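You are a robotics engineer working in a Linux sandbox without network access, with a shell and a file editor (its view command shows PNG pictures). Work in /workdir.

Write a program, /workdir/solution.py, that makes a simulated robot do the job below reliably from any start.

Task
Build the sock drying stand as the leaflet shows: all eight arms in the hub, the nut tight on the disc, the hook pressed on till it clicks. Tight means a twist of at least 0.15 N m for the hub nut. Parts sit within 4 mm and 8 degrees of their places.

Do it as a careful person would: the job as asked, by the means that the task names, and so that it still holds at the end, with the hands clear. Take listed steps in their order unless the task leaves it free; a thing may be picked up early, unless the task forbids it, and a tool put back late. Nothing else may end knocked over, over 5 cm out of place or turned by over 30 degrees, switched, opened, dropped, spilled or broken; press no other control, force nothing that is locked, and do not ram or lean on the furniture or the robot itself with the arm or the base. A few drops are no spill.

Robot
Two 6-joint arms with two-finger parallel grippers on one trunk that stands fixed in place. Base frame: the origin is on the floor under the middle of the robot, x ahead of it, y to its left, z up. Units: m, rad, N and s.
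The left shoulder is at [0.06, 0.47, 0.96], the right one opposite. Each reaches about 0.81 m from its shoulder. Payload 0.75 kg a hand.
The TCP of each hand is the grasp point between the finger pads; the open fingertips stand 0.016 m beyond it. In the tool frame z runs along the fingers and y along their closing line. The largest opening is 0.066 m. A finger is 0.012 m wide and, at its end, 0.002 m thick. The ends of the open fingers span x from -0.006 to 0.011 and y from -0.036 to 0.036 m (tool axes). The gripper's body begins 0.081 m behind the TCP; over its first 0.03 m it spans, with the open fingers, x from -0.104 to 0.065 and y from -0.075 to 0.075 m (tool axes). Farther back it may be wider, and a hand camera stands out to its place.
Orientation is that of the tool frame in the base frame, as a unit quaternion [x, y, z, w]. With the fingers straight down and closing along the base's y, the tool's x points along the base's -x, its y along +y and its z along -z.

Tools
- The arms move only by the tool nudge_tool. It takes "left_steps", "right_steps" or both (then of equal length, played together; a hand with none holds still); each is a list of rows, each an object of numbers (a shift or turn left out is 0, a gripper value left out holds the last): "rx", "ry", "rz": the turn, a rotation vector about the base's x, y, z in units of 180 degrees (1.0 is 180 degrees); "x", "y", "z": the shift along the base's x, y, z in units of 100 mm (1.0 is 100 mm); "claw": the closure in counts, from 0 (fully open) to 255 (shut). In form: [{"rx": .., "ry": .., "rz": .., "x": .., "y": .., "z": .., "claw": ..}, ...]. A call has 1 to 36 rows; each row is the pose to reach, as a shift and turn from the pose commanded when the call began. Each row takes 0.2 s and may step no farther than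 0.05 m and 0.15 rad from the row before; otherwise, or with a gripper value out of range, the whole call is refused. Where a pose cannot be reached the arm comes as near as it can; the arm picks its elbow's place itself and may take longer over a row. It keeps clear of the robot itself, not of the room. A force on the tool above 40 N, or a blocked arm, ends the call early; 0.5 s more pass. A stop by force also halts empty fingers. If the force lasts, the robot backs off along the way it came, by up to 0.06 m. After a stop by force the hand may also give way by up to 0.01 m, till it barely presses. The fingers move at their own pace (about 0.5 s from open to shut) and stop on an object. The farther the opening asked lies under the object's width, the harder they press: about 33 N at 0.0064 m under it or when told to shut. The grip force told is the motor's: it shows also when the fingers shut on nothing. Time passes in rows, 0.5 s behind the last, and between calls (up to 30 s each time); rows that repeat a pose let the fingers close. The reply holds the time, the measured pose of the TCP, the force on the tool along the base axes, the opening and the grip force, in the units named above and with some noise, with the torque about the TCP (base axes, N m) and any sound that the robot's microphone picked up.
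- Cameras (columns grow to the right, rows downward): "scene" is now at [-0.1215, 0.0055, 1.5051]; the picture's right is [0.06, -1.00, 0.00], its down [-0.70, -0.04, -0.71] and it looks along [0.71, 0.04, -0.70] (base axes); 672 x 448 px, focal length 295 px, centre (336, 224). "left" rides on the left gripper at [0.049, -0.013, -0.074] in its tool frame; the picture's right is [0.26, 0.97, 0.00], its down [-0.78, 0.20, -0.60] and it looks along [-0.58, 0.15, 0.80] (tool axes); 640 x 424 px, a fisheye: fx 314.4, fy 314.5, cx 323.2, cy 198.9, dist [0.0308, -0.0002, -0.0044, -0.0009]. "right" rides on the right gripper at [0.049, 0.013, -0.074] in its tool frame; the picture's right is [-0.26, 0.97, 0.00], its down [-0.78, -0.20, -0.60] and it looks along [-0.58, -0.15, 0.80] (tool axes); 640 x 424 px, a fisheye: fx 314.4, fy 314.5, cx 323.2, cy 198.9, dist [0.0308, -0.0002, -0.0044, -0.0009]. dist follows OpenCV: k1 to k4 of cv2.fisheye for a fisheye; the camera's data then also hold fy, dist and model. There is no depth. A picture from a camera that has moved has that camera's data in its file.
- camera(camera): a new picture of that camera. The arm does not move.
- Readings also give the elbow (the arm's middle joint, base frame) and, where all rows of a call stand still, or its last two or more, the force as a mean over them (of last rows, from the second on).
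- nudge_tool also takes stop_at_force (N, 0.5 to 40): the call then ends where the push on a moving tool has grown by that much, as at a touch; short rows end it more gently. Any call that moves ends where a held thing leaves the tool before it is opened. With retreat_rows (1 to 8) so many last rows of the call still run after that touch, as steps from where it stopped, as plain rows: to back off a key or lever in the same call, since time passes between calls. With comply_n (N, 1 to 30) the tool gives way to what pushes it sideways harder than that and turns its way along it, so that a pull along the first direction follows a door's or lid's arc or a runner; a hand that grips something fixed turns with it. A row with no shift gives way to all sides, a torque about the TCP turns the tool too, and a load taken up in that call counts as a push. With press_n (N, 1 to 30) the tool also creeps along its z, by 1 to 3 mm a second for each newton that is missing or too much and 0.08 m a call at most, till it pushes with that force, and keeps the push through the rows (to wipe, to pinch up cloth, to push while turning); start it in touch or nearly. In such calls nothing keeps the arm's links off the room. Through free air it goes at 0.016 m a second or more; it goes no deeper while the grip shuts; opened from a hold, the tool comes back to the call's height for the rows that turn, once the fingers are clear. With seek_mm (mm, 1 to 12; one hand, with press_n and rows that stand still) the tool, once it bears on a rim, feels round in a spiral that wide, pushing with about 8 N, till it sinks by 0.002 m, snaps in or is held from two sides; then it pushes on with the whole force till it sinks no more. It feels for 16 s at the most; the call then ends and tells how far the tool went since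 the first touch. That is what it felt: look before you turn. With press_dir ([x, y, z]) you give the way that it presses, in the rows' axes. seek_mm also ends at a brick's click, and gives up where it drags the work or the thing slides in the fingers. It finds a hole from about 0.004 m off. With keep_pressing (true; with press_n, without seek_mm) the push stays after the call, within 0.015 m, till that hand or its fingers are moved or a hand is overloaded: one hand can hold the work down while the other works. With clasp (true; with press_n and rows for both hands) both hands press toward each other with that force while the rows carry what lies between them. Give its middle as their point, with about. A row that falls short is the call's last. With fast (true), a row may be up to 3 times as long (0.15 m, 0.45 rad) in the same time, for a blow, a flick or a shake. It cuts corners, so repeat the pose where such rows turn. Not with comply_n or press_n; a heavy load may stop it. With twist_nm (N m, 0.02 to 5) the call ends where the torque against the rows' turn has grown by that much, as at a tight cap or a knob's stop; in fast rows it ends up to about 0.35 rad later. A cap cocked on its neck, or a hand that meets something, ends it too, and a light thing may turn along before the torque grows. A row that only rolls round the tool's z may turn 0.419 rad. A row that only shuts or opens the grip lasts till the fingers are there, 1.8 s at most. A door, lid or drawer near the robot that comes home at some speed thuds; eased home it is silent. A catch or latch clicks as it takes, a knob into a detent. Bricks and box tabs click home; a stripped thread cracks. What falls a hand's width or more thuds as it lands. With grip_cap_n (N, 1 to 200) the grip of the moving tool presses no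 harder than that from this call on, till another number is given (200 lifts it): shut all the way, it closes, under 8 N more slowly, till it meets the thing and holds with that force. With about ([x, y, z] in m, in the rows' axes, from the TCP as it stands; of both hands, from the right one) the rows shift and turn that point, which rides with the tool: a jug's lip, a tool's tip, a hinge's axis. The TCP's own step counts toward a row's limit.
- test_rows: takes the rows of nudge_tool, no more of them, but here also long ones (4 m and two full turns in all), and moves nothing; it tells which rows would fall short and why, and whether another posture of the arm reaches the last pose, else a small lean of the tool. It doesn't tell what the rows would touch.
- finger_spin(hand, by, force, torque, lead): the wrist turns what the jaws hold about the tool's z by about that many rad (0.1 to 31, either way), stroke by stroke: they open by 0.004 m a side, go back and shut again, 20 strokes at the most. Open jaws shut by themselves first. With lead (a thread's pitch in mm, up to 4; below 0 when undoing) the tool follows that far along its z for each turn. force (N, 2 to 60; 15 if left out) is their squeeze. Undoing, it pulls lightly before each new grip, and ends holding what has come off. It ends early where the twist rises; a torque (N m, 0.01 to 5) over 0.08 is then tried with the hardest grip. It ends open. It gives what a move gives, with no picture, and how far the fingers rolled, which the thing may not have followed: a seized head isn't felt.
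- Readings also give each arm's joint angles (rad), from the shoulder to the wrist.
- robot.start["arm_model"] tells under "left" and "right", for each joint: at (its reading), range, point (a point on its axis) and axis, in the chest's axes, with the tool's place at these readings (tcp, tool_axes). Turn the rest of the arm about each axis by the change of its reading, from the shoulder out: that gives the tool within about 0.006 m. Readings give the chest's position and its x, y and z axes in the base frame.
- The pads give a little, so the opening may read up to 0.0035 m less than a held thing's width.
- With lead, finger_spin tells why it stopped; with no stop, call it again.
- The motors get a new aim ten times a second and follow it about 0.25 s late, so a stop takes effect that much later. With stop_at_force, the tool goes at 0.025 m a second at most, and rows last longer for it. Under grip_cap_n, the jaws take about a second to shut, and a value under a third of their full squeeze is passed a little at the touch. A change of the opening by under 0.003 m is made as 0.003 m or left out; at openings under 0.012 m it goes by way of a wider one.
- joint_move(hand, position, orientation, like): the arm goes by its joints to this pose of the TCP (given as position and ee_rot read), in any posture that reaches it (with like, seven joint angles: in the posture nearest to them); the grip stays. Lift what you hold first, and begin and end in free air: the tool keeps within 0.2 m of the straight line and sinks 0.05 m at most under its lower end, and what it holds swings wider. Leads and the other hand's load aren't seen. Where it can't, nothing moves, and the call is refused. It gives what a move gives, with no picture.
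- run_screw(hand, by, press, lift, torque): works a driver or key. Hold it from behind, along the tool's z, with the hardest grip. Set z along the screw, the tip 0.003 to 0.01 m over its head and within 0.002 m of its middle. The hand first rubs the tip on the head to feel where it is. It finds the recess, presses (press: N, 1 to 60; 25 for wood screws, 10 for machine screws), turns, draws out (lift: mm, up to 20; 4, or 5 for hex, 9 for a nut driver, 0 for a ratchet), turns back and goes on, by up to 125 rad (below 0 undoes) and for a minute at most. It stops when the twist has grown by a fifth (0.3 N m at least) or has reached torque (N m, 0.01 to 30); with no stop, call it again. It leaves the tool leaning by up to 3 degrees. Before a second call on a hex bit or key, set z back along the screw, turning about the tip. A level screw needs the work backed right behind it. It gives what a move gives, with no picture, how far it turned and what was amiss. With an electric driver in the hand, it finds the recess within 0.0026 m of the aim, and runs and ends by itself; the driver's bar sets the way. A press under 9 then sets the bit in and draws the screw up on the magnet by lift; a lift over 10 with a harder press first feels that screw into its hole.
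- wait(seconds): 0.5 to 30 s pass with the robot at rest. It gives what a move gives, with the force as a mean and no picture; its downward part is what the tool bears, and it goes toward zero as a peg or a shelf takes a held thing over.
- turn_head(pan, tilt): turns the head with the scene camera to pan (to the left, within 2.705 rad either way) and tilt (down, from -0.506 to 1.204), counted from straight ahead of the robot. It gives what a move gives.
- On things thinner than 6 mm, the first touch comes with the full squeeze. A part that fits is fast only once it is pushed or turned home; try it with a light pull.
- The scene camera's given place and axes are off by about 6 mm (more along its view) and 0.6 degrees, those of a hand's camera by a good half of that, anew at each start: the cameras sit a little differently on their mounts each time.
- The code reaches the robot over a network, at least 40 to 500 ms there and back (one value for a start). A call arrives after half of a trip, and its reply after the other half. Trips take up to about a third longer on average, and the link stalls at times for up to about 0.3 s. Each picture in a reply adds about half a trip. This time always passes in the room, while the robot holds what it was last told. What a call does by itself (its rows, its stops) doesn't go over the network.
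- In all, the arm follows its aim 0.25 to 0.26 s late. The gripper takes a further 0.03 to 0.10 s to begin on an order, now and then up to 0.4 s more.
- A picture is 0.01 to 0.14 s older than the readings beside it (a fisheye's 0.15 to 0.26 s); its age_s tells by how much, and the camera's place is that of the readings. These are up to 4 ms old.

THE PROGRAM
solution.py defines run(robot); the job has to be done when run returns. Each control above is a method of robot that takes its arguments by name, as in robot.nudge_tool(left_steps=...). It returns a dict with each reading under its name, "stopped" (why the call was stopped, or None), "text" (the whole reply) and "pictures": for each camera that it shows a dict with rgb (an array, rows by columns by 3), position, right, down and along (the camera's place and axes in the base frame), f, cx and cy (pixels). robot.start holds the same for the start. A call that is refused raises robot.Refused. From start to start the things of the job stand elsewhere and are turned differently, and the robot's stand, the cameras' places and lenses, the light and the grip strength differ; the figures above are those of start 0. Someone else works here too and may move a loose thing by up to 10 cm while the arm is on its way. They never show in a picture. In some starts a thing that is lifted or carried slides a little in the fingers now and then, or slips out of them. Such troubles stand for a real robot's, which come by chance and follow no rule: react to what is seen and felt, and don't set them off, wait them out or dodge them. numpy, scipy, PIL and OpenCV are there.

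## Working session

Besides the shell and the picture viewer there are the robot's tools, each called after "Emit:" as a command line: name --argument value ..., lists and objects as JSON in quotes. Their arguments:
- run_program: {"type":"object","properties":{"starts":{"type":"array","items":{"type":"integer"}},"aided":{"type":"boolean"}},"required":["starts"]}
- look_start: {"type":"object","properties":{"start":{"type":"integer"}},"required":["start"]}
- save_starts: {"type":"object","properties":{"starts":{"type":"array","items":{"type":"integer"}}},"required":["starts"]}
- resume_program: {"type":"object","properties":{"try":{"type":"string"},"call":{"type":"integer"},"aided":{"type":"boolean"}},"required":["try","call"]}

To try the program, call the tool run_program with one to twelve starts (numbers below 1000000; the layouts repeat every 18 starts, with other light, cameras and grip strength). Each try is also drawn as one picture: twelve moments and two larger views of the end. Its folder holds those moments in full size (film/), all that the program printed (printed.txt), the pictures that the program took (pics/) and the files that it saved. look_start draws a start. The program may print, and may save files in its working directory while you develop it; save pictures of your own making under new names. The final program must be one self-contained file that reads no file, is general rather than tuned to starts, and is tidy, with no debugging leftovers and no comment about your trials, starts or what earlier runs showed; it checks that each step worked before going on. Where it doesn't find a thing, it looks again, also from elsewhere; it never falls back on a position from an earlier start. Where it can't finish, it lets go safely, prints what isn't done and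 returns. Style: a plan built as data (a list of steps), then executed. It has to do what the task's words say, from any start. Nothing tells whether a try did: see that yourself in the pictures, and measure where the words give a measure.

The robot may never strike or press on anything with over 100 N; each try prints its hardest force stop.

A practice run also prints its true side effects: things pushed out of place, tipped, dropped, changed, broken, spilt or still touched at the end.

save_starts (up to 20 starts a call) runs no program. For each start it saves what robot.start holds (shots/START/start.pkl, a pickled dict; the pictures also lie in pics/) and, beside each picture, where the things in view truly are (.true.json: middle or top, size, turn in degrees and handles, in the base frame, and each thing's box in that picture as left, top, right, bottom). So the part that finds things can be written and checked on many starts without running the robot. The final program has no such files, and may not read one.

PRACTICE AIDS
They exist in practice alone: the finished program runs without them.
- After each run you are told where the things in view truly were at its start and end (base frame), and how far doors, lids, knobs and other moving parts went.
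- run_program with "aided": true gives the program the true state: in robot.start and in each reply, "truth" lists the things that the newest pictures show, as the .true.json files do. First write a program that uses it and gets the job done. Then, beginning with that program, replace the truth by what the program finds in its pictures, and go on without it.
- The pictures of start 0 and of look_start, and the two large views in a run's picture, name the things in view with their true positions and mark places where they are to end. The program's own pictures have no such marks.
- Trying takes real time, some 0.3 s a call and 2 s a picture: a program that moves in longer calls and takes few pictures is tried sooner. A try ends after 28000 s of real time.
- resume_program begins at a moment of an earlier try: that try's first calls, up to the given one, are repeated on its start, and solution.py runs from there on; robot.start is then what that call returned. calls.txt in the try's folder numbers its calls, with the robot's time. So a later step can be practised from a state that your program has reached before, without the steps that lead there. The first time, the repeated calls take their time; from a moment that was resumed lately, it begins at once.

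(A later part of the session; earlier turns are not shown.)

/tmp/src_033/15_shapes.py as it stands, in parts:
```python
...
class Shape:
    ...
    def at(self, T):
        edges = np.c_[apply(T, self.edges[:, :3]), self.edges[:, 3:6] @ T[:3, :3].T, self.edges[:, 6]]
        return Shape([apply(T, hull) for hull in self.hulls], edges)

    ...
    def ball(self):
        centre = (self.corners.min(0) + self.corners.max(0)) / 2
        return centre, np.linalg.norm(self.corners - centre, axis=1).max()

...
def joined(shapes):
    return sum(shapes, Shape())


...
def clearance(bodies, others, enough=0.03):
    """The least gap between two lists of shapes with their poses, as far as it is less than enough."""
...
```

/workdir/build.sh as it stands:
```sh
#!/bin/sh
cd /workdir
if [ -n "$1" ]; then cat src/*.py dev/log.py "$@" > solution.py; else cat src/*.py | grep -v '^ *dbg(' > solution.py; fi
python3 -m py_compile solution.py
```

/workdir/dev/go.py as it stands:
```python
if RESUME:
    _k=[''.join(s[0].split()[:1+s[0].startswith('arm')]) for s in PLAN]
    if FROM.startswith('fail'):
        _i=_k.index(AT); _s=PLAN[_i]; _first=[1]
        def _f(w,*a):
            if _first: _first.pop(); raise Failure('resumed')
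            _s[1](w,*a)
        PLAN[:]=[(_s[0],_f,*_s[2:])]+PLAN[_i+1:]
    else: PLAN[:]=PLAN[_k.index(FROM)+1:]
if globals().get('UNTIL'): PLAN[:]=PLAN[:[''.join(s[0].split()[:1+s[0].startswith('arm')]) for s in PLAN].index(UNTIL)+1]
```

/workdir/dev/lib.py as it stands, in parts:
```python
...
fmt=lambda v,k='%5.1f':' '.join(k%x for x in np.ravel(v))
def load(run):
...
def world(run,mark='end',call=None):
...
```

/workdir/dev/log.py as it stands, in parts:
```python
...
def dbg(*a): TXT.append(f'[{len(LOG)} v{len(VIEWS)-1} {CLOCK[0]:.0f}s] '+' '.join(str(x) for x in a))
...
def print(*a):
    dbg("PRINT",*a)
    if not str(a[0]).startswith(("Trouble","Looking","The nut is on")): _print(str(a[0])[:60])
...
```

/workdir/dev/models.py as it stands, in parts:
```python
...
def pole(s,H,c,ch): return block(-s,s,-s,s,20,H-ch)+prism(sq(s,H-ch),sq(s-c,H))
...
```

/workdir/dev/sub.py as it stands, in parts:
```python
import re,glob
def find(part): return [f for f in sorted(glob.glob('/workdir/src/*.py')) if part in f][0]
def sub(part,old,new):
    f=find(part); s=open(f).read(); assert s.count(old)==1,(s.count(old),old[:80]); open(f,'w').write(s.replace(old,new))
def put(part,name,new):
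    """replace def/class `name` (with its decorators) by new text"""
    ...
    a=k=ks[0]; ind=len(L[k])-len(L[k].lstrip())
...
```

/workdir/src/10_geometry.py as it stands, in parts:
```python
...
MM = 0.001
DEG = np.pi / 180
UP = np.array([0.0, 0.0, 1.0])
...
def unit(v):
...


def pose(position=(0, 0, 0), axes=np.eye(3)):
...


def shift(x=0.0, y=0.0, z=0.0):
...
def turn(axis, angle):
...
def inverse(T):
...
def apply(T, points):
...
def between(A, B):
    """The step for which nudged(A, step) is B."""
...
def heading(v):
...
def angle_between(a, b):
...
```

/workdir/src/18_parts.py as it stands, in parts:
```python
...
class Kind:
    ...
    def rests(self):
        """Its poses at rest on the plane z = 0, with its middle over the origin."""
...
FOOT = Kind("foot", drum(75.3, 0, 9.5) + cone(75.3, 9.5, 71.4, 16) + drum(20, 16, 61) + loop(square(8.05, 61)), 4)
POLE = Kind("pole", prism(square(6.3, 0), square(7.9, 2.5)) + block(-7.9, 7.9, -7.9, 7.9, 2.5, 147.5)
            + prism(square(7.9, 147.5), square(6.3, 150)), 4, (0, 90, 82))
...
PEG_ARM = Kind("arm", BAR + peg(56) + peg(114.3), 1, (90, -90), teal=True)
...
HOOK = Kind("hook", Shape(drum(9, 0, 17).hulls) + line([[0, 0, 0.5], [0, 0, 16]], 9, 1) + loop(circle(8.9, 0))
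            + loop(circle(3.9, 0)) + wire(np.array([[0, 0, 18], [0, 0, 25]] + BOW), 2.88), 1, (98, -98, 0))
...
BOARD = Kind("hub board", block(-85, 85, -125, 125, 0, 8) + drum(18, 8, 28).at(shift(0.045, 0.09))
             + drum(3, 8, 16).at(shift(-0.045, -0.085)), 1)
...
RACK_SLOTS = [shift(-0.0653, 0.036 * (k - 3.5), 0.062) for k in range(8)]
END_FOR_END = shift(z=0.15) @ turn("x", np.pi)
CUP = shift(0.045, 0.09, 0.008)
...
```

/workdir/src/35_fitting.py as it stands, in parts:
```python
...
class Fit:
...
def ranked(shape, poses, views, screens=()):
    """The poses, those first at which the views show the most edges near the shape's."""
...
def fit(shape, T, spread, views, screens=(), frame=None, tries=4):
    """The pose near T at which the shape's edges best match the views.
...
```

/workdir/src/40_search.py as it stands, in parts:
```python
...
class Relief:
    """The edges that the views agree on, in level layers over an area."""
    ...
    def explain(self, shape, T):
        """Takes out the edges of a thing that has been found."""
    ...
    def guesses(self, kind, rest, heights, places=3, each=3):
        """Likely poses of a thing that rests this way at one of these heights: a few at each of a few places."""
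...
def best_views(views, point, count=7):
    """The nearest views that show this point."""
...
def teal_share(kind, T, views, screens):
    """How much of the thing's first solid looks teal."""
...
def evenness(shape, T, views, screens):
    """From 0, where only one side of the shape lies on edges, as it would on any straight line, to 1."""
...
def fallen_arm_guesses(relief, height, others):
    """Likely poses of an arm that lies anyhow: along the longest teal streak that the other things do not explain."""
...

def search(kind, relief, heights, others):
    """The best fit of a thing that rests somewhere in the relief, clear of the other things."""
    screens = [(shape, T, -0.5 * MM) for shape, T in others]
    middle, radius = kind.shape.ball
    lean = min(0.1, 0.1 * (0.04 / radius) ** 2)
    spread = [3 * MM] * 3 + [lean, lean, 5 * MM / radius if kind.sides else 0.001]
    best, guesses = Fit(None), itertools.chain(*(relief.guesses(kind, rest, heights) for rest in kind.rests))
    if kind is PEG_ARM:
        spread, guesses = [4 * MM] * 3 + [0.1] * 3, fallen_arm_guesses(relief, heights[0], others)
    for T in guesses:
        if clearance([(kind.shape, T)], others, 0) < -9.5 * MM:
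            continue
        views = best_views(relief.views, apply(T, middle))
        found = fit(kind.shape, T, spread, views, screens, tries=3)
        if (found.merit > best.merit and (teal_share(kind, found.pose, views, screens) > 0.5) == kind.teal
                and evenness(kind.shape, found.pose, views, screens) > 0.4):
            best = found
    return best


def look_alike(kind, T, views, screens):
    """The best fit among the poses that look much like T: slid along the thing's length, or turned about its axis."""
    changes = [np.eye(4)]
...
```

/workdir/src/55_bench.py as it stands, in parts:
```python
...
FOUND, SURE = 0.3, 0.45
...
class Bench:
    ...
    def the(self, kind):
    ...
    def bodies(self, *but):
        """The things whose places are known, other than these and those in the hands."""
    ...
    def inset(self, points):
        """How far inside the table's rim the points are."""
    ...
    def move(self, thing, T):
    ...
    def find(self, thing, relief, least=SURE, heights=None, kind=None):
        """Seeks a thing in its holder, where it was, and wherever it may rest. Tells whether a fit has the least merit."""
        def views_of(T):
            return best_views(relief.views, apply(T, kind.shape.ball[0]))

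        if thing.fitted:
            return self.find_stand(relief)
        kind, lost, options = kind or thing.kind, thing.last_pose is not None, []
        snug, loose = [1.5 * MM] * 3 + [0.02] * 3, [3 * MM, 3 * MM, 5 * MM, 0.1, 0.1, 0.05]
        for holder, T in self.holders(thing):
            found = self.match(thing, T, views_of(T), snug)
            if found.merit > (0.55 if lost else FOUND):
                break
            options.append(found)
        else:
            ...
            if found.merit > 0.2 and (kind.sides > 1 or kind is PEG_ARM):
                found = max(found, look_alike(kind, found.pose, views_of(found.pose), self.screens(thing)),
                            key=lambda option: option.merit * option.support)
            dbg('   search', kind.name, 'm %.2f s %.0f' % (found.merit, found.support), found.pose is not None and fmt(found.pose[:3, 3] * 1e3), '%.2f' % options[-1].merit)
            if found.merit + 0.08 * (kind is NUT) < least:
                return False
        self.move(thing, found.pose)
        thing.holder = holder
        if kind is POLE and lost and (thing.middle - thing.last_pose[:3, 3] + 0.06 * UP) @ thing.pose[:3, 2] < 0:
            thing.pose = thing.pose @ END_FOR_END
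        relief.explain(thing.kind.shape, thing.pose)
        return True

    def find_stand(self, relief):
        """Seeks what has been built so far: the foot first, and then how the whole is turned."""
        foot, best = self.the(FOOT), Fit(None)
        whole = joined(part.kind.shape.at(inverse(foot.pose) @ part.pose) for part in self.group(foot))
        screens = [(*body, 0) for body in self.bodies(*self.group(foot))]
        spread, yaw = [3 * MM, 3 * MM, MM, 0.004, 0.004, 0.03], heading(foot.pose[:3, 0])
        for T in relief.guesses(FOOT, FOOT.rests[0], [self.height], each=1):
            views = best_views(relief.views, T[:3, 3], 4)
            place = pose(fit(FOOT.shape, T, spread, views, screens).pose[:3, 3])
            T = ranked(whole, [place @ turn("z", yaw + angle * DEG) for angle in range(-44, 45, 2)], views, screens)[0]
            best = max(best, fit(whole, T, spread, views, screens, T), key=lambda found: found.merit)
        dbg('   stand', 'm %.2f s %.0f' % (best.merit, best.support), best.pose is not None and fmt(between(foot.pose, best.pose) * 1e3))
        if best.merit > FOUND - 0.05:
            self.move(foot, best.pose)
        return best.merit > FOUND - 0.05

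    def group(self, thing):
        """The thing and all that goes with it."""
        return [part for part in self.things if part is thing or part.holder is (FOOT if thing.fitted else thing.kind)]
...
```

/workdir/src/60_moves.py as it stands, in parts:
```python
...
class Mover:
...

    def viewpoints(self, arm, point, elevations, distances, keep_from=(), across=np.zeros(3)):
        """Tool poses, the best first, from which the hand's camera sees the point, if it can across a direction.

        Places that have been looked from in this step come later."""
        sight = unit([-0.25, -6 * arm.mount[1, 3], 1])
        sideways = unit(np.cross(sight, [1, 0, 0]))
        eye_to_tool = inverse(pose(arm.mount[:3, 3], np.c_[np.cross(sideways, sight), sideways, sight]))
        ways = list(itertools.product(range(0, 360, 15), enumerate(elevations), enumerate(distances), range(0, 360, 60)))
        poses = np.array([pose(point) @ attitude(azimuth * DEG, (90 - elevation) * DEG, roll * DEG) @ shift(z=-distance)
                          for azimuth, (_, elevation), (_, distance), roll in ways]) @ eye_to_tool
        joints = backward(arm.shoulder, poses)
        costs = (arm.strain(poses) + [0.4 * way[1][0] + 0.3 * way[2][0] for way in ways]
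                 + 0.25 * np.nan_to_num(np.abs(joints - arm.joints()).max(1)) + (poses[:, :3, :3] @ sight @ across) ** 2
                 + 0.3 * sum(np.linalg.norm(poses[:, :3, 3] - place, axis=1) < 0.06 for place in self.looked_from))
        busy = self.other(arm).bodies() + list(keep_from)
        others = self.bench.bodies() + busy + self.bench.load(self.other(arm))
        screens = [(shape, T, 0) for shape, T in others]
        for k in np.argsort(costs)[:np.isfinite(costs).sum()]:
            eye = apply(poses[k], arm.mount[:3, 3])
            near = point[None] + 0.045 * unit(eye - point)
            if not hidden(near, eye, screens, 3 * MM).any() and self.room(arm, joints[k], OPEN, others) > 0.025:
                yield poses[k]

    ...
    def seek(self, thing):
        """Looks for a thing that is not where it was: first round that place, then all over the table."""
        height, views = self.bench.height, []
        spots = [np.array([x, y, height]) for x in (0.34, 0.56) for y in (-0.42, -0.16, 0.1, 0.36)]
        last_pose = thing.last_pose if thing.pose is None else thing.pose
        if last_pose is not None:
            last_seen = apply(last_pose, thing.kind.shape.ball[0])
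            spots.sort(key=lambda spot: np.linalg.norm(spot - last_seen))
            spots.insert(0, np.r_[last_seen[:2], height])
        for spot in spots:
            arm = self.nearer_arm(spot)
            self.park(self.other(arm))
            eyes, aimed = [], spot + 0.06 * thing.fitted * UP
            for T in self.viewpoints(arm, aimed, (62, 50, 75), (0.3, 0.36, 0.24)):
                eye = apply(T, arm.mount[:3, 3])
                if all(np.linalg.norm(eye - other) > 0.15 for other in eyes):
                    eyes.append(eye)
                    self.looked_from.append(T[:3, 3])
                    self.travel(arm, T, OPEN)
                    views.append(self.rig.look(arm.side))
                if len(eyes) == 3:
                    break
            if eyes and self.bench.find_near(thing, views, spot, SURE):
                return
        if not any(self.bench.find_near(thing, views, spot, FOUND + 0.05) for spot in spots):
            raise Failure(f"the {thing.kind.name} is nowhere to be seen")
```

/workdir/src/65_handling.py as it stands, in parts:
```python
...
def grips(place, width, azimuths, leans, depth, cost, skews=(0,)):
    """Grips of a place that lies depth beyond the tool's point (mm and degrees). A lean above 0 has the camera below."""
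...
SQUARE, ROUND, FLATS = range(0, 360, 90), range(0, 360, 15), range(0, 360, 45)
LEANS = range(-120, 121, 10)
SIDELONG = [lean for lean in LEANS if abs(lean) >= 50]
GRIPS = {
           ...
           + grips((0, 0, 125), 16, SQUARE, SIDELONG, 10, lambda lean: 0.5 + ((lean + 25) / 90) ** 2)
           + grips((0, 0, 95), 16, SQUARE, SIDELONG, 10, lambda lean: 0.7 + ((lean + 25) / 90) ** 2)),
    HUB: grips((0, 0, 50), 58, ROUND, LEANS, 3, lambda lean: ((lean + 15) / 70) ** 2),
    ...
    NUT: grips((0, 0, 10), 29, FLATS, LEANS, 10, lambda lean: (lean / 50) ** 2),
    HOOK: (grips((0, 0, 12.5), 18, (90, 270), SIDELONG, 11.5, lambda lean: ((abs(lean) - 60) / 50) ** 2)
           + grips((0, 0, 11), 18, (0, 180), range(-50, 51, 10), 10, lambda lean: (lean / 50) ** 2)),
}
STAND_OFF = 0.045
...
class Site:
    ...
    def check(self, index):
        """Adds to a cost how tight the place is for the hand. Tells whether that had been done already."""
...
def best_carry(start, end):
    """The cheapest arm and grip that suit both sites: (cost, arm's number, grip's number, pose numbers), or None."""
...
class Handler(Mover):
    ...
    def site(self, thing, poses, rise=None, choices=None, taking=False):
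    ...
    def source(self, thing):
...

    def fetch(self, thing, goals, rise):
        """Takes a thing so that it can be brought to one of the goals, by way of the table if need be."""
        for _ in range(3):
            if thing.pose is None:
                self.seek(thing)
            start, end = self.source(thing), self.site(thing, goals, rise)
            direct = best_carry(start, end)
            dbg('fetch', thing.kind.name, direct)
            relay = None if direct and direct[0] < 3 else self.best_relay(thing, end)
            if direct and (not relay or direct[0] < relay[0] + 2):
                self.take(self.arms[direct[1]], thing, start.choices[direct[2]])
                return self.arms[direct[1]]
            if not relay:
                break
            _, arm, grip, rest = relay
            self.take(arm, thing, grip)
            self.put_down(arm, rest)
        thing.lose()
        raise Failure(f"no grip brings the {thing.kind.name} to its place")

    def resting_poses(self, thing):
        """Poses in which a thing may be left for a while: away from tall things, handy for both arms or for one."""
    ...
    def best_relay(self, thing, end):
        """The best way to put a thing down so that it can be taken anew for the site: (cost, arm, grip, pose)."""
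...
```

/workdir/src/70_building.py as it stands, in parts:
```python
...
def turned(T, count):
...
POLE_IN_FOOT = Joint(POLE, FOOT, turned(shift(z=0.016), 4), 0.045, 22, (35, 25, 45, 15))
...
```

View /tmp/m.png

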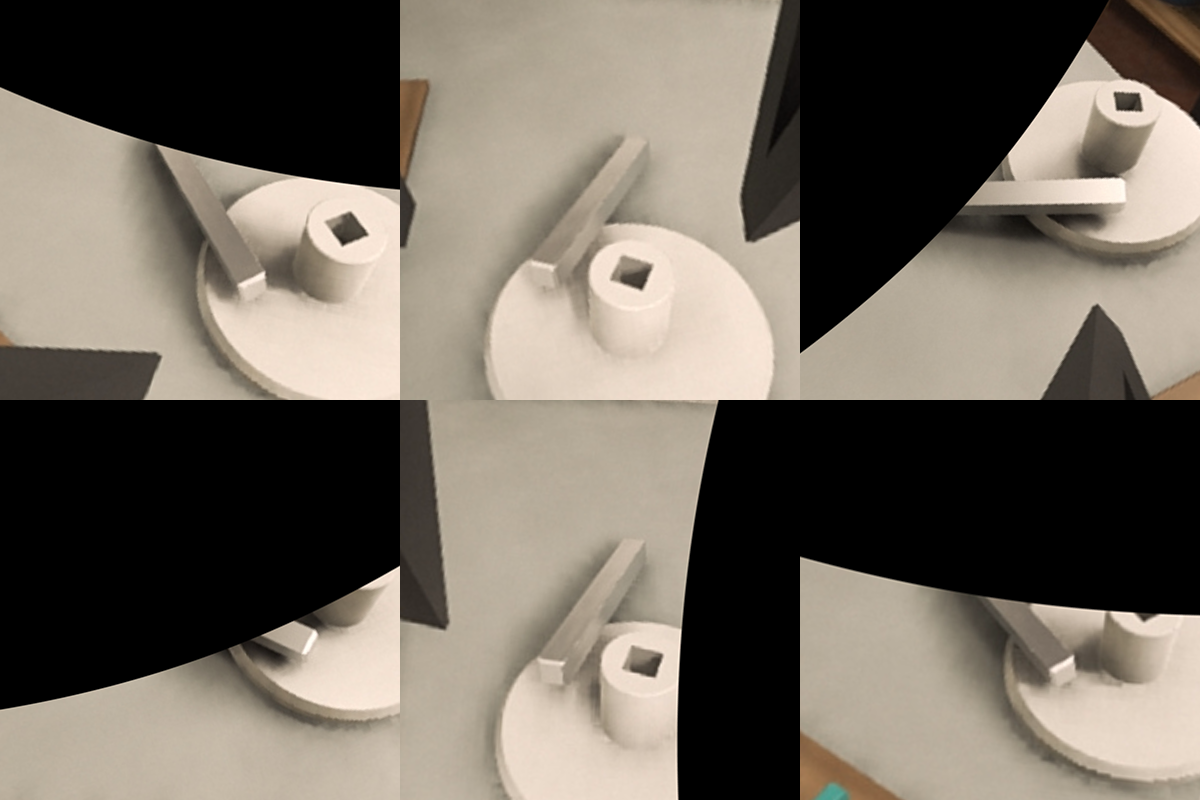

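```bash
cd /workdir && cat > dev/t50.py <<'E'
exec(open('/workdir/dev/lib.py').read())
run='036_start50'
for mk in ('fail38','fail52'):
    w=world(run,mk); b=w.bench; pole=b.the(POLE); pole.pose=pole.last_pose; j=POLE_IN_FOOT
    print(pole.pose, b.height)
    goals=[b.the(FOOT).pose@s for s in j.seats]
    def ok(site):
        for idx in zip(*np.nonzero(np.isfinite(site.costs))): site.check(idx)
        return sorted({(int(a),round(1e3*apply(site.choices[g].pose,[0,0,0.0])[2]),round(np.sign(site.choices[g].pose[2,0])*angle_between(site.choices[g].pose[:3,2],-UP)/DEG)) for a,g,p in zip(*np.nonzero(np.isfinite(site.costs)))})
    s=w.source(pole); print('source',np.isfinite(s.costs).sum(),ok(s))
for rise in (j.rise,0.063): e=w.site(pole,goals,rise); print('end',rise,np.isfinite(e.costs).sum(),ok(e)); print(w.best_relay(pole,e))
E
python3 dev/t50.py
```

```text
[[-0.5579 -0.2387  0.7948  0.3967]
 [-0.8069 -0.0679 -0.5868  0.0776]
 [ 0.1941 -0.9687 -0.1547  0.7859]
 [ 0.      0.      0.      1.    ]] 0.752189054631989
source 5 [(0, 90, -120), (0, 92, -110), (0, 120, -120), (0, 122, -110)]
[[-0.5625 -0.2295  0.7943  0.3961]
 [-0.8084 -0.0487 -0.5866  0.0787]
 [ 0.1733 -0.9721 -0.1581  0.7869]
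 [ 0.      0.      0.      1.    ]] 0.752189054631989
source 5 [(0, 90, -120), (0, 92, -110), (0, 120, -120), (0, 122, -110)]
end 0.08499999999999999 468 [(0, 97, -80), (0, 97, 80), (0, 98, -70), (0, 100, -60), (0, 100, 60), (0, 101, -50), (0, 101, 50), (0, 125, -90), (0, 125, 90), (0, 127, -80), (0, 127, 80), (0, 128, -70), (0, 128, 70), (0, 130, -90), (0, 130, -60), (0, 130, 60), (0, 130, 90), (0, 131, -80), (0, 131, -70), (0, 131, -50), (0, 131, 50), (0, 131, 70), (0, 131, 80), (0, 132, -60), (0, 132, -50), (0, 132, -40), (0, 132, 40), (0, 132, 50), (0, 132, 60), (0, 133, -30), (0, 133, -20), (0, 133, -10), (0, 133, 0), (0, 133, 10), (0, 133, 20), (0, 133, 30), (1, 97, -80), (1, 97, 80), (1, 98, -70), (1, 98, 70), (1, 100, -60), (1, 100, 60), (1, 101, -50), (1, 101, 50), (1, 125, -90), (1, 125, 90), (1, 127, -80), (1, 127, 80), (1, 128, -70), (1, 128, 70), (1, 130, -90), (1, 130, -60), (1, 130, 60), (1, 130, 90), (1, 131, -80), (1, 131, -70), (1, 131, -50), (1, 131, 50), (1, 131, 70), (1, 131, 80), (1, 132, -60), (1, 132, -50), (1, 132, -40), (1, 132, 40), (1, 132, 50), (1, 132, 60), (1, 133, -30), (1, 133, -20), (1, 133, 20), (1, 133, 30)]
None
end 0.063 500 [(0, 97, -80), (0, 97, 80), (0, 98, -70), (0, 100, -60), (0, 100, 60), (0, 101, -50), (0, 101, 50), (0, 125, -90), (0, 125, 90), (0, 127, -80), (0, 127, 80), (0, 128, -70), (0, 128, 70), (0, 130, -90), (0, 130, -60), (0, 130, 60), (0, 130, 90), (0, 131, -80), (0, 131, -70), (0, 131, -50), (0, 131, 50), (0, 131, 70), (0, 131, 80), (0, 132, -60), (0, 132, -50), (0, 132, -40), (0, 132, 40), (0, 132, 50), (0, 132, 60), (0, 133, -30), (0, 133, -20), (0, 133, -10), (0, 133, 0), (0, 133, 10), (0, 133, 20), (0, 133, 30), (1, 97, -80), (1, 97, 80), (1, 98, -70), (1, 98, 70), (1, 100, -60), (1, 100, 60), (1, 101, -50), (1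, 101, 50), (1, 125, -90), (1, 125, 90), (1, 127, -80), (1, 127, 80), (1, 128, -70), (1, 128, 70), (1, 130, -90), (1, 130, -60), (1, 130, 60), (1, 130, 90), (1, 131, -80), (1, 131, -70), (1, 131, -50), (1, 131, 50), (1, 131, 70), (1, 131, 80), (1, 132, -60), (1, 132, -50), (1, 132, -40), (1, 132, 40), (1, 132, 50), (1, 132, 60), (1, 133, -30), (1, 133, -20), (1, 133, -10), (1, 133, 10), (1, 133, 20), (1, 133, 30)]
None
```

```bash
cd /workdir && cat > dev/t50.py <<'E'
exec(open('/workdir/dev/lib.py').read())
run='036_start50'
L,V,D=load(run); w=world(run,'end'); b=w.bench; pole=b.the(POLE); pole.pose=None
VERBOSE=False
true=np.array([0.4558,0.0347,0.7741])
for a,e in ((4,7),(4,10),(13,16),(20,23),(31,34),(39,42)):
    vs=V[a:e]; spot=np.r_[0.40,0.04,b.height]
    relief = Relief(best_views(vs, spot, 6), np.array([spot[:2] - .2, spot[:2] + .2])); relief.on_table=b.inset(relief.cells)>-0.02
    for shape, T in b.bodies() + [(b.table_edge, np.eye(4))]: relief.explain(shape, T)
    sc=[(s,T,-0.5*MM) for s,T in b.bodies()]
    G=[T for rest in POLE.rests for T in relief.guesses(POLE,rest,b.height+8*MM*np.arange(3))]; out=f'{a}-{e}'
    for sp,tries in (([3*MM]*3+[.028,.028,.066],3),([6*MM]*3+[.06,.06,.09],5),([8*MM]*3+[.08,.08,.12],8)):
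        t=time.time(); F=[fit(POLE.shape,T,sp,best_views(vs,apply(T,POLE.shape.ball[0])),sc,tries=tries) for T in G]
        F=[f for f in F if evenness(POLE.shape,f.pose,best_views(vs,apply(f.pose,POLE.shape.ball[0])),sc)>0.4]
        for key in (lambda f:f.merit,lambda f:f.merit*f.support):
            f=max(F,key=key); g=look_alike(POLE,f.pose,best_views(vs,apply(f.pose,POLE.shape.ball[0])),sc); g=max(f,g,key=lambda f:f.merit*f.support)
            out+=' | %.2f>%.2f s%3.0f d%3.0f'%(f.merit,g.merit,g.support,1e3*np.linalg.norm(apply(g.pose,POLE.shape.ball[0])-true))
        out+=' %.0fs |'%(time.time()-t)
    print(out,flush=True)
E
python3 dev/t50.py
```

```text
4-7 | 0.26>0.26 s 82 d 17 | 0.26>0.26 s 82 d 17 2s | | 0.53>0.54 s147 d  2 | 0.53>0.54 s147 d  2 2s | | 0.54>0.54 s148 d  2 | 0.54>0.54 s148 d  2 3s |
4-10 | 0.33>0.34 s 25 d213 | 0.31>0.40 s 95 d 26 3s | | 0.54>0.54 s196 d  1 | 0.54>0.54 s196 d  1 3s | | 0.54>0.54 s194 d  2 | 0.54>0.54 s194 d  2 5s |
13-16 | 0.55>0.58 s117 d  2 | 0.55>0.58 s117 d  2 2s | | 0.56>0.57 s116 d  2 | 0.56>0.57 s116 d  2 2s | | 0.56>0.57 s116 d  2 | 0.55>0.57 s115 d  2 3s |
20-23 | 0.34>0.39 s 30 d152 | 0.23>0.38 s147 d 19 1s | | 0.43>0.46 s 36 d153 | 0.34>0.34 s 89 d 25 2s | | 0.48>0.61 s226 d  1 | 0.48>0.61 s226 d  1 2s |
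31-34 | 0.29>0.29 s109 d 17 | 0.29>0.29 s109 d 17 2s | | 0.56>0.56 s204 d  1 | 0.56>0.56 s204 d  1 3s | | 0.56>0.56 s203 d  1 | 0.56>0.56 s203 d  1 4s |
39-42 | 0.22>0.34 s 77 d200 | 0.22>0.34 s 77 d200 2s | | 0.19>0.23 s 26 d157 | 0.19>0.28 s 53 d169 2s | | 0.23>0.32 s 55 d171 | 0.23>0.32 s 55 d171 3s |
```

```bash
cd /workdir && cat runs/03[1-5]*/dbg.txt | grep '   search' | python3 -c "
import sys,re,collections
d=collections.defaultdict(list)
for l in sys.stdin:
    m=re.search(r'search (.*) m (\S+) s (\S+)',l); 
    if float(m[2])>0.36: d[m[1]].append((float(m[3]),float(m[2])))
for k,v in d.items(): print(k,len(v),sorted(v)[:6])
"
```

```text
foot 30 [(411.0, 0.45), (448.0, 0.46), (453.0, 0.48), (457.0, 0.47), (499.0, 0.48), (508.0, 0.49)]
full rack 30 [(1816.0, 0.55), (2167.0, 0.54), (2325.0, 0.54), (2530.0, 0.51), (2860.0, 0.54), (2957.0, 0.49)]
hub board 30 [(462.0, 0.52), (478.0, 0.56), (495.0, 0.52), (498.0, 0.54), (500.0, 0.54), (527.0, 0.53)]
leaflet 30 [(493.0, 0.78), (533.0, 0.79), (539.0, 0.76), (543.0, 0.77), (548.0, 0.81), (549.0, 0.73)]
hub 30 [(185.0, 0.6), (212.0, 0.61), (251.0, 0.56), (253.0, 0.57), (257.0, 0.57), (356.0, 0.54)]
disc 30 [(97.0, 0.53), (119.0, 0.64), (147.0, 0.65), (151.0, 0.63), (166.0, 0.63), (166.0, 0.73)]
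nut 30 [(89.0, 0.38), (93.0, 0.42), (112.0, 0.43), (113.0, 0.44), (113.0, 0.44), (117.0, 0.42)]
hook 31 [(83.0, 0.48), (90.0, 0.55), (106.0, 0.54), (107.0, 0.54), (114.0, 0.52), (122.0, 0.71)]
arm 10 [(89.0, 0.38), (192.0, 0.52), (209.0, 0.54), (225.0, 0.61), (227.0, 0.58), (229.0, 0.59)]
pole 4 [(22.0, 0.47), (68.0, 0.51), (100.0, 0.54), (164.0, 0.46)]
```

```bash
cd /workdir && python3 - <<'E'
exec(open('dev/sub.py').read())
put('40_','search','''def search(kind, relief, heights, others):
    """The best fit of a thing that rests somewhere in the relief, clear of the other things."""
    screens = [(shape, T, -0.5 * MM) for shape, T in others]
    middle, radius = kind.shape.ball
    lean = min(0.1, 0.1 * (0.04 / radius) ** 2)
    spread, tries = [3 * MM] * 3 + [lean, lean, 5 * MM / radius if kind.sides else 0.001], 3
    best, guesses = Fit(None), itertools.chain(*(relief.guesses(kind, rest, heights) for rest in kind.rests))
    if kind is POLE:
        spread, tries = [8 * MM] * 3 + [0.08, 0.08, 0.12], 8
    if kind is PEG_ARM:
        spread, guesses = [4 * MM] * 3 + [0.1] * 3, fallen_arm_guesses(relief, heights[0], others)
    for T in guesses:
        if clearance([(kind.shape, T)], others, 0) < -9.5 * MM:
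            continue
        views = best_views(relief.views, apply(T, middle))
        found = fit(kind.shape, T, spread, views, screens, tries=tries)
        if (found.merit > best.merit and found.support > 600 * radius
                and (teal_share(kind, found.pose, views, screens) > 0.5) == kind.teal
                and evenness(kind.shape, found.pose, views, screens) > 0.4):
            best = found
    return best
''')
sub('55_','''        if kind is POLE and lost and (thing.middle - thing.last_pose[:3, 3] + 0.06 * UP) @ thing.pose[:3, 2] < 0:
            thing.pose = thing.pose @ END_FOR_END
''','')
sub('60_','def viewpoints(self, arm, point, elevations, distances, keep_from=(), across=np.zeros(3)):','def viewpoints(self, arm, point, elevations, distances, keep_from=(), across=np.zeros(3), dip=0.25):')
sub('60_','''        Places that have been looked from in this step come later."""
        sight = unit([-0.25,''','''        The line of sight dips toward the fingers. Places that have been looked from in this step come later."""
        sight = unit([-dip,''')
sub('60_','(62, 50, 75), (0.3, 0.36, 0.24)):','(62, 50, 75), (0.3, 0.36, 0.24), dip=0.5):')
sub('65_','''           + grips((0, 0, 95), 16, SQUARE, SIDELONG, 10, lambda lean: 0.7 + ((lean + 25) / 90) ** 2)),''','''           + grips((0, 0, 95), 16, SQUARE, SIDELONG, 12, lambda lean: 0.7 + ((lean + 25) / 90) ** 2, SKEWS)),''')
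sub('65_','''    HOOK: (grips((0, 0, 12.5), 18, (90, 270), SIDELONG, 11.5, lambda lean: ((abs(lean) - 60) / 50) ** 2)
''','''    HOOK: (grips((0, 0, 12.5), 18, (90, 270), SIDELONG, 11.5, lambda lean: ((abs(lean) - 60) / 50) ** 2)
           + grips((0, 0, 12.5), 18, (90, 270), SIDELONG, 12.5, lambda lean: 3, SKEWS)
''')
sub('65_','LEANS = range(-120, 121, 10)\n','LEANS, SKEWS = range(-120, 121, 10), range(-14, 15, 7)\n')
sub('65_','''            start, end = self.source(thing), self.site(thing, goals, rise)
''','''            end = self.site(thing, goals, rise)
            if thing.kind is POLE:
                self.choose_top(thing, end)
            start = self.source(thing)
''')
sub('65_','''    def fetch(self, thing, goals, rise):''','''    def choose_top(self, pole, end):
        """The pole's ends are alike. Its top is the one by which it is best carried to the site, or else best taken."""
        def costs(T):
            start = self.site(pole, [T], taking=True)
            return [carry[0] if carry else np.inf for carry in (best_carry(start, end), best_carry(start, start))]

        pole.pose = min((pole.pose, pole.pose @ END_FOR_END), key=costs)

    def fetch(self, thing, goals, rise):''')
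E
cat > dev/t50.py <<'E'
exec(open('/workdir/dev/lib.py').read())
VERBOSE=False
run='036_start50'
w=world(run,'fail38'); b=w.bench; pole=b.the(POLE); pole.pose=pole.last_pose; j=POLE_IN_FOOT
goals=[b.the(FOOT).pose@s for s in j.seats]
def go():
    t=time.time(); e=w.site(pole,goals,j.rise); w.choose_top(pole,e); s=w.source(pole); d=best_carry(s,e); r=None if d and d[0]<3 else w.best_relay(pole,e)
    print(fmt(pole.middle*1e3),'%4.0f'%(heading(pole.pose[:3,2])/DEG),'%.1f'%pole.pose[2,2],d and '%.1f'%d[0],r and '%.1f'%r[0],'%.1fs'%(time.time()-t),flush=True)
go()
pole.pose=b.the(BOARD).pose@CUP; go()
rng=np.random.default_rng(1); n=0
while n<22:
    T=shift(rng.uniform(0.32,0.6),rng.uniform(-0.45,0.15),b.height)@turn('z',rng.uniform(0,7))@POLE.rests[1]
    if clearance([(POLE.shape,T)],b.bodies(pole))<0: continue
    pole.pose=T; n+=1; go()
E
python3 dev/t50.py
```

```text
456.3  33.5 774.2  144 0.2 1.3 None 0.1s
545.4 -375.5 835.6  149 1.0 1.6 None 0.1s
463.3 120.3 760.1  148 -0.0 3.6 None 0.9s
398.5 -158.9 760.1  123 -0.0 2.6 None 0.2s
589.3 -15.1 760.1  127 0.0 2.5 None 0.1s
537.5 -82.2 760.1  -82 0.0 None 4.1 0.6s
331.1 -132.8 760.1   94 0.0 2.5 None 0.3s
462.7 -143.5 760.1 -148 0.0 None 3.3 0.6s
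561.2  75.9 760.1   99 0.0 11.3 11.1 1.9s
396.7 -445.7 760.1  169 0.0 None 3.5 0.6s
521.6  51.3 760.1 -157 -0.0 7.7 None 0.6s
570.5 -196.4 760.1  146 0.0 None 3.5 0.7s
551.5  81.3 760.1  175 0.0 2.1 None 0.2s
523.1 -57.7 760.1  -97 -0.0 None None 0.3s
562.8 -70.7 760.1 -125 0.0 None 3.6 0.6s
415.7 -123.8 760.1  169 -0.0 6.9 None 0.4s
592.1  14.8 760.1 -133 0.0 None 5.0 0.5s
532.6 -91.8 760.1  -82 0.0 None 3.9 0.6s
513.1 -149.8 760.1  -59 0.0 None 3.7 0.7s
535.3 -134.6 760.1  150 -0.0 None None 0.3s
495.1 -33.8 760.1  119 0.0 2.4 None 0.2s
420.7 -65.1 760.1   63 0.0 5.8 4.1 0.7s
426.8 -147.7 760.1   97 -0.0 4.2 None 0.4s
529.5 -184.3 760.1  174 -0.0 None None 0.3s
```

```bash
cd /workdir && cat > dev/t51.py <<'E'
exec(open('/workdir/dev/t50.py').read().split('go()\npole')[0])
for x,y,h in ((523.1,-57.7,-97),(535.3,-134.6,150),(529.5,-184.3,174),(521.6,51.3,-157)):
    R=POLE.rests[1]; pole.pose=shift(x*MM,y*MM,b.height)@turn('z',h*DEG-heading(R[:3,2]))@R
    def ok(site):
        for idx in zip(*np.nonzero(np.isfinite(site.costs))): site.check(idx)
        return sorted({(int(a),int(g),round(1e3*site.choices[g].pose[2,3]),round(np.sign(site.choices[g].pose[2,0])*angle_between(site.choices[g].pose[:3,2],-UP)/DEG)) for a,g,p in zip(*np.nonzero(np.isfinite(site.costs)))})
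    S=ok(w.source(pole)); print(S[:12],len(S))
rests=w.resting_poses(pole); print({tuple(apply(T,POLE.shape.ball[0])[:2].round(2).tolist()) for T in rests})
E
python3 dev/t51.py
```

```text
[(1, 119, 125, 90), (1, 120, 127, 80), (1, 121, 128, 70), (1, 122, 130, 60), (1, 157, 130, -60), (1, 158, 128, -70), (1, 159, 127, -80), (1, 160, 125, -90), (1, 264, 97, 80), (1, 265, 97, 80), (1, 266, 97, 80), (1, 267, 97, 80)] 47
[(1, 118, 123, 100), (1, 119, 125, 90), (1, 120, 127, 80), (1, 121, 128, 70), (1, 122, 130, 60), (1, 157, 130, -60), (1, 158, 128, -70), (1, 159, 127, -80), (1, 160, 125, -90), (1, 161, 123, -100), (1, 249, 91, 110), (1, 254, 93, 100)] 65
[(1, 117, 122, 110), (1, 118, 123, 100), (1, 119, 125, 90), (1, 120, 127, 80), (1, 121, 128, 70), (1, 122, 130, 60), (1, 156, 131, -50), (1, 157, 130, -60), (1, 158, 128, -70), (1, 159, 127, -80), (1, 160, 125, -90), (1, 161, 123, -100)] 74
[(0, 269, 99, 70), (0, 270, 99, 70), (0, 274, 101, 60), (1, 277, 101, 60), (1, 278, 101, 60), (1, 282, 103, 50), (1, 449, 101, -60), (1, 450, 101, -60)] 8
{(0.52, -0.02), (0.47, 0.47), (0.58, 0.0), (0.45, -0.55), (0.46, -0.49), (0.37, -0.12), (0.46, 0.53), (0.55, -0.08)}
```

```bash
cd /workdir && cat > dev/t51.py <<'E'
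exec(open('/workdir/dev/t50.py').read().split('go()\npole')[0])
for x,y,h in ((535.3,-134.6,150),(535.3,-134.6,-30)):
    R=POLE.rests[1]; pole.pose=shift(x*MM,y*MM,b.height)@turn('z',h*DEG-heading(R[:3,2]))@R
    def ok(site):
        for idx in zip(*np.nonzero(np.isfinite(site.costs))): site.check(idx)
        return sorted({(int(a),int(g)) for a,g,p in zip(*np.nonzero(np.isfinite(site.costs)))})
    S=ok(w.source(pole)); E=ok(w.site(pole,goals,j.rise)); print(len(S),len(E),len(set(S)&set(E)),[e for e in E if e[0]==1 and 100<e[1]<164])
    go()
E
python3 dev/t51.py
```

```text
65 240 0 []
535.3 -134.6 760.1  150 0.0 None 3.6 0.7s
46 240 0 []
535.3 -134.6 760.1  150 -0.0 None None 0.3s
```

```bash
cd /workdir && sed -i 's/^END_FOR_END = shift(z=0.15) @ turn("x", np.pi)/END_FOR_END = shift(z=0.15) @ turn("y", np.pi)/' src/18_parts.py && cat >> dev/t51.py <<'E'
print([e[1] for e in E if e[0]==1], b.the(FOOT).pose, world(run,'fail52').bench.the(FOOT).pose)
E
python3 dev/t51.py; python3 dev/t50.py | grep -c "None None"
```

```text
65 240 0 []
535.3 -134.6 760.1  150 0.0 None 3.6 0.7s
46 240 0 []
535.3 -134.6 760.1  150 -0.0 None 3.6 0.7s
[13, 14, 15, 16, 38, 39, 40, 41, 63, 64, 65, 66, 88, 89, 90, 91] [[ 0.5568 -0.8306  0.0003  0.3682]
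 [ 0.8306  0.5568  0.0014  0.0388]
 [-0.0013 -0.0005  1.      0.7531]
 [ 0.      0.      0.      1.    ]] [[ 0.6882 -0.7255 -0.0008  0.3679]
 [ 0.7255  0.6882  0.001   0.0387]
 [-0.0002 -0.0012  1.      0.7534]
 [ 0.      0.      0.      1.    ]]
0
```

```bash
cd /workdir && python3 - <<'E'
exec(open('dev/sub.py').read())
put('55_','find_stand','''    def find_stand(self, relief):
        """Seeks what has been built so far: the foot first and, if that has moved, how the whole is turned."""
        foot, best = self.the(FOOT), Fit(None)
        whole = joined(part.kind.shape.at(inverse(foot.pose) @ part.pose) for part in self.group(foot))
        screens = [(*body, 0) for body in self.bodies(*self.group(foot))]
        spread, yaw = [3 * MM, 3 * MM, MM, 0.004, 0.004, 0.03], heading(foot.pose[:3, 0])
        for T in relief.guesses(FOOT, FOOT.rests[0], [self.height], each=1):
            views = best_views(relief.views, T[:3, 3], 4)
            place = fit(FOOT.shape, T, spread, views, screens).pose[:3, 3]
            most = 44 if np.linalg.norm((place - foot.pose[:3, 3])[:2]) > 3 * MM or len(self.group(foot)) > 3 else 2
            turns = [pose(place) @ turn("z", yaw + angle * DEG) for angle in range(-most, most + 1, 2)]
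            T = ranked(whole, turns, views, screens)[0]
            best = max(best, fit(whole, T, spread, views, screens, T), key=lambda found: found.merit)
        dbg('   stand', 'm %.2f s %.0f' % (best.merit, best.support), best.pose is not None and fmt(between(foot.pose, best.pose) * 1e3))
        if best.merit > FOUND - 0.05:
            self.move(foot, best.pose)
        return best.merit > FOUND - 0.05
''')
E
./build.sh dev/state.py dev/go.py
```

```text
(no output)
```

Emit:
resume_program --try "035_start50" --call 105 --aided true

```text
start 50: the program ran to its end; ended at 427 s after 92 calls; force stops 0; side effects: none; picture: runs/037_start50/film.png
truly, at the start (base frame, m): sock stand foot middle [0.494, 0.005, 0.782], turned 47.0 degrees; square pole middle [0.544, -0.379, 0.835], turned -97.0 degrees; sock stand hub middle [0.305, -0.254, 0.8], turned -10.0 degrees; peg arm middle [0.393, 0.269, 0.796], turned -98.0 degrees; peg arm middle [0.429, 0.264, 0.796], turned -98.0 degrees; peg arm middle [0.465, 0.259, 0.796], turned -98.0 degrees; peg arm middle [0.5, 0.254, 0.796], turned -98.0 degrees; peg arm middle [0.536, 0.248, 0.796], turned -98.0 degrees; peg arm middle [0.571, 0.243, 0.796], turned -98.0 degrees; peg arm middle [0.607, 0.238, 0.796], turned -98.0 degrees; peg arm middle [0.643, 0.233, 0.796], turned -98.0 degrees; locking disc middle [0.491, -0.263, 0.765], turned 36.0 degrees; hub nut middle [0.614, -0.335, 0.766], turned 73.0 degrees; sock stand hook middle [0.56, -0.27, 0.766], turned -3.0 degrees; hub board middle [0.46, -0.324, 0.766], turned -97.0 degrees; arm board middle [0.517, 0.247, 0.783], turned -98.0 degrees
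truly, at the end (base frame, m): sock stand foot middle [0.369, 0.036, 0.782], turned 55.0 degrees; square pole middle [0.369, 0.036, 0.843], turned -35.0 degrees; sock stand hub middle [0.369, 0.036, 0.928], turned -126.0 degrees; peg arm middle [0.393, 0.269, 0.796], turned -98.0 degrees; peg arm middle [0.429, 0.264, 0.796], turned -98.0 degrees; peg arm middle [0.465, 0.259, 0.796], turned -98.0 degrees; peg arm middle [0.5, 0.254, 0.796], turned -98.0 degrees; peg arm middle [0.536, 0.248, 0.796], turned -98.0 degrees; peg arm middle [0.571, 0.243, 0.796], turned -98.0 degrees; peg arm middle [0.607, 0.238, 0.796], turned -98.0 degrees; peg arm middle [0.643, 0.233, 0.796], turned -98.0 degrees; locking disc middle [0.489, -0.264, 0.765], turned 36.0 degrees; hub nut middle [0.614, -0.335, 0.766], turned 73.0 degrees; sock stand hook middle [0.558, -0.272, 0.766], turned -4.0 degrees
The pole has slipped.
The stand is built.
```

```bash
cd /workdir && ./build.sh dev/go.py && cat dev/sum.py
```

```text
import sys,glob,re
for d in sorted(glob.glob(f'/workdir/runs/{sys.argv[1]}*')):
    try: T=open(d+'/dbg.txt').read()
    except OSError: continue
    out=[]
    for blk in re.split(r'\] STEP ',T)[1:]:
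        n=blk.split('\n')[0].split(); n=''.join(n[:1+(n[0]=='arm')]).replace('arm','a')
        seq=''.join({'feel':'f','push':'p','PRINT':'!','stroke':'s','press':'P','relay':'R','search':'S','wider':'w','drag':'d','CRASH':'XXX'}.get((l.split('] ')+[''])[1].split()[0] if len((l.split('] ')+[''])[1].split()) else '','') for l in blk.split('\n'))
        out.append(n+':'+re.sub(r'(.)\1+',lambda m:m.group(1)+str(len(m.group(0))),seq))
    print(d[14:],' '.join(out[1:-1]),'wall',T.split()[-1][:4])
```

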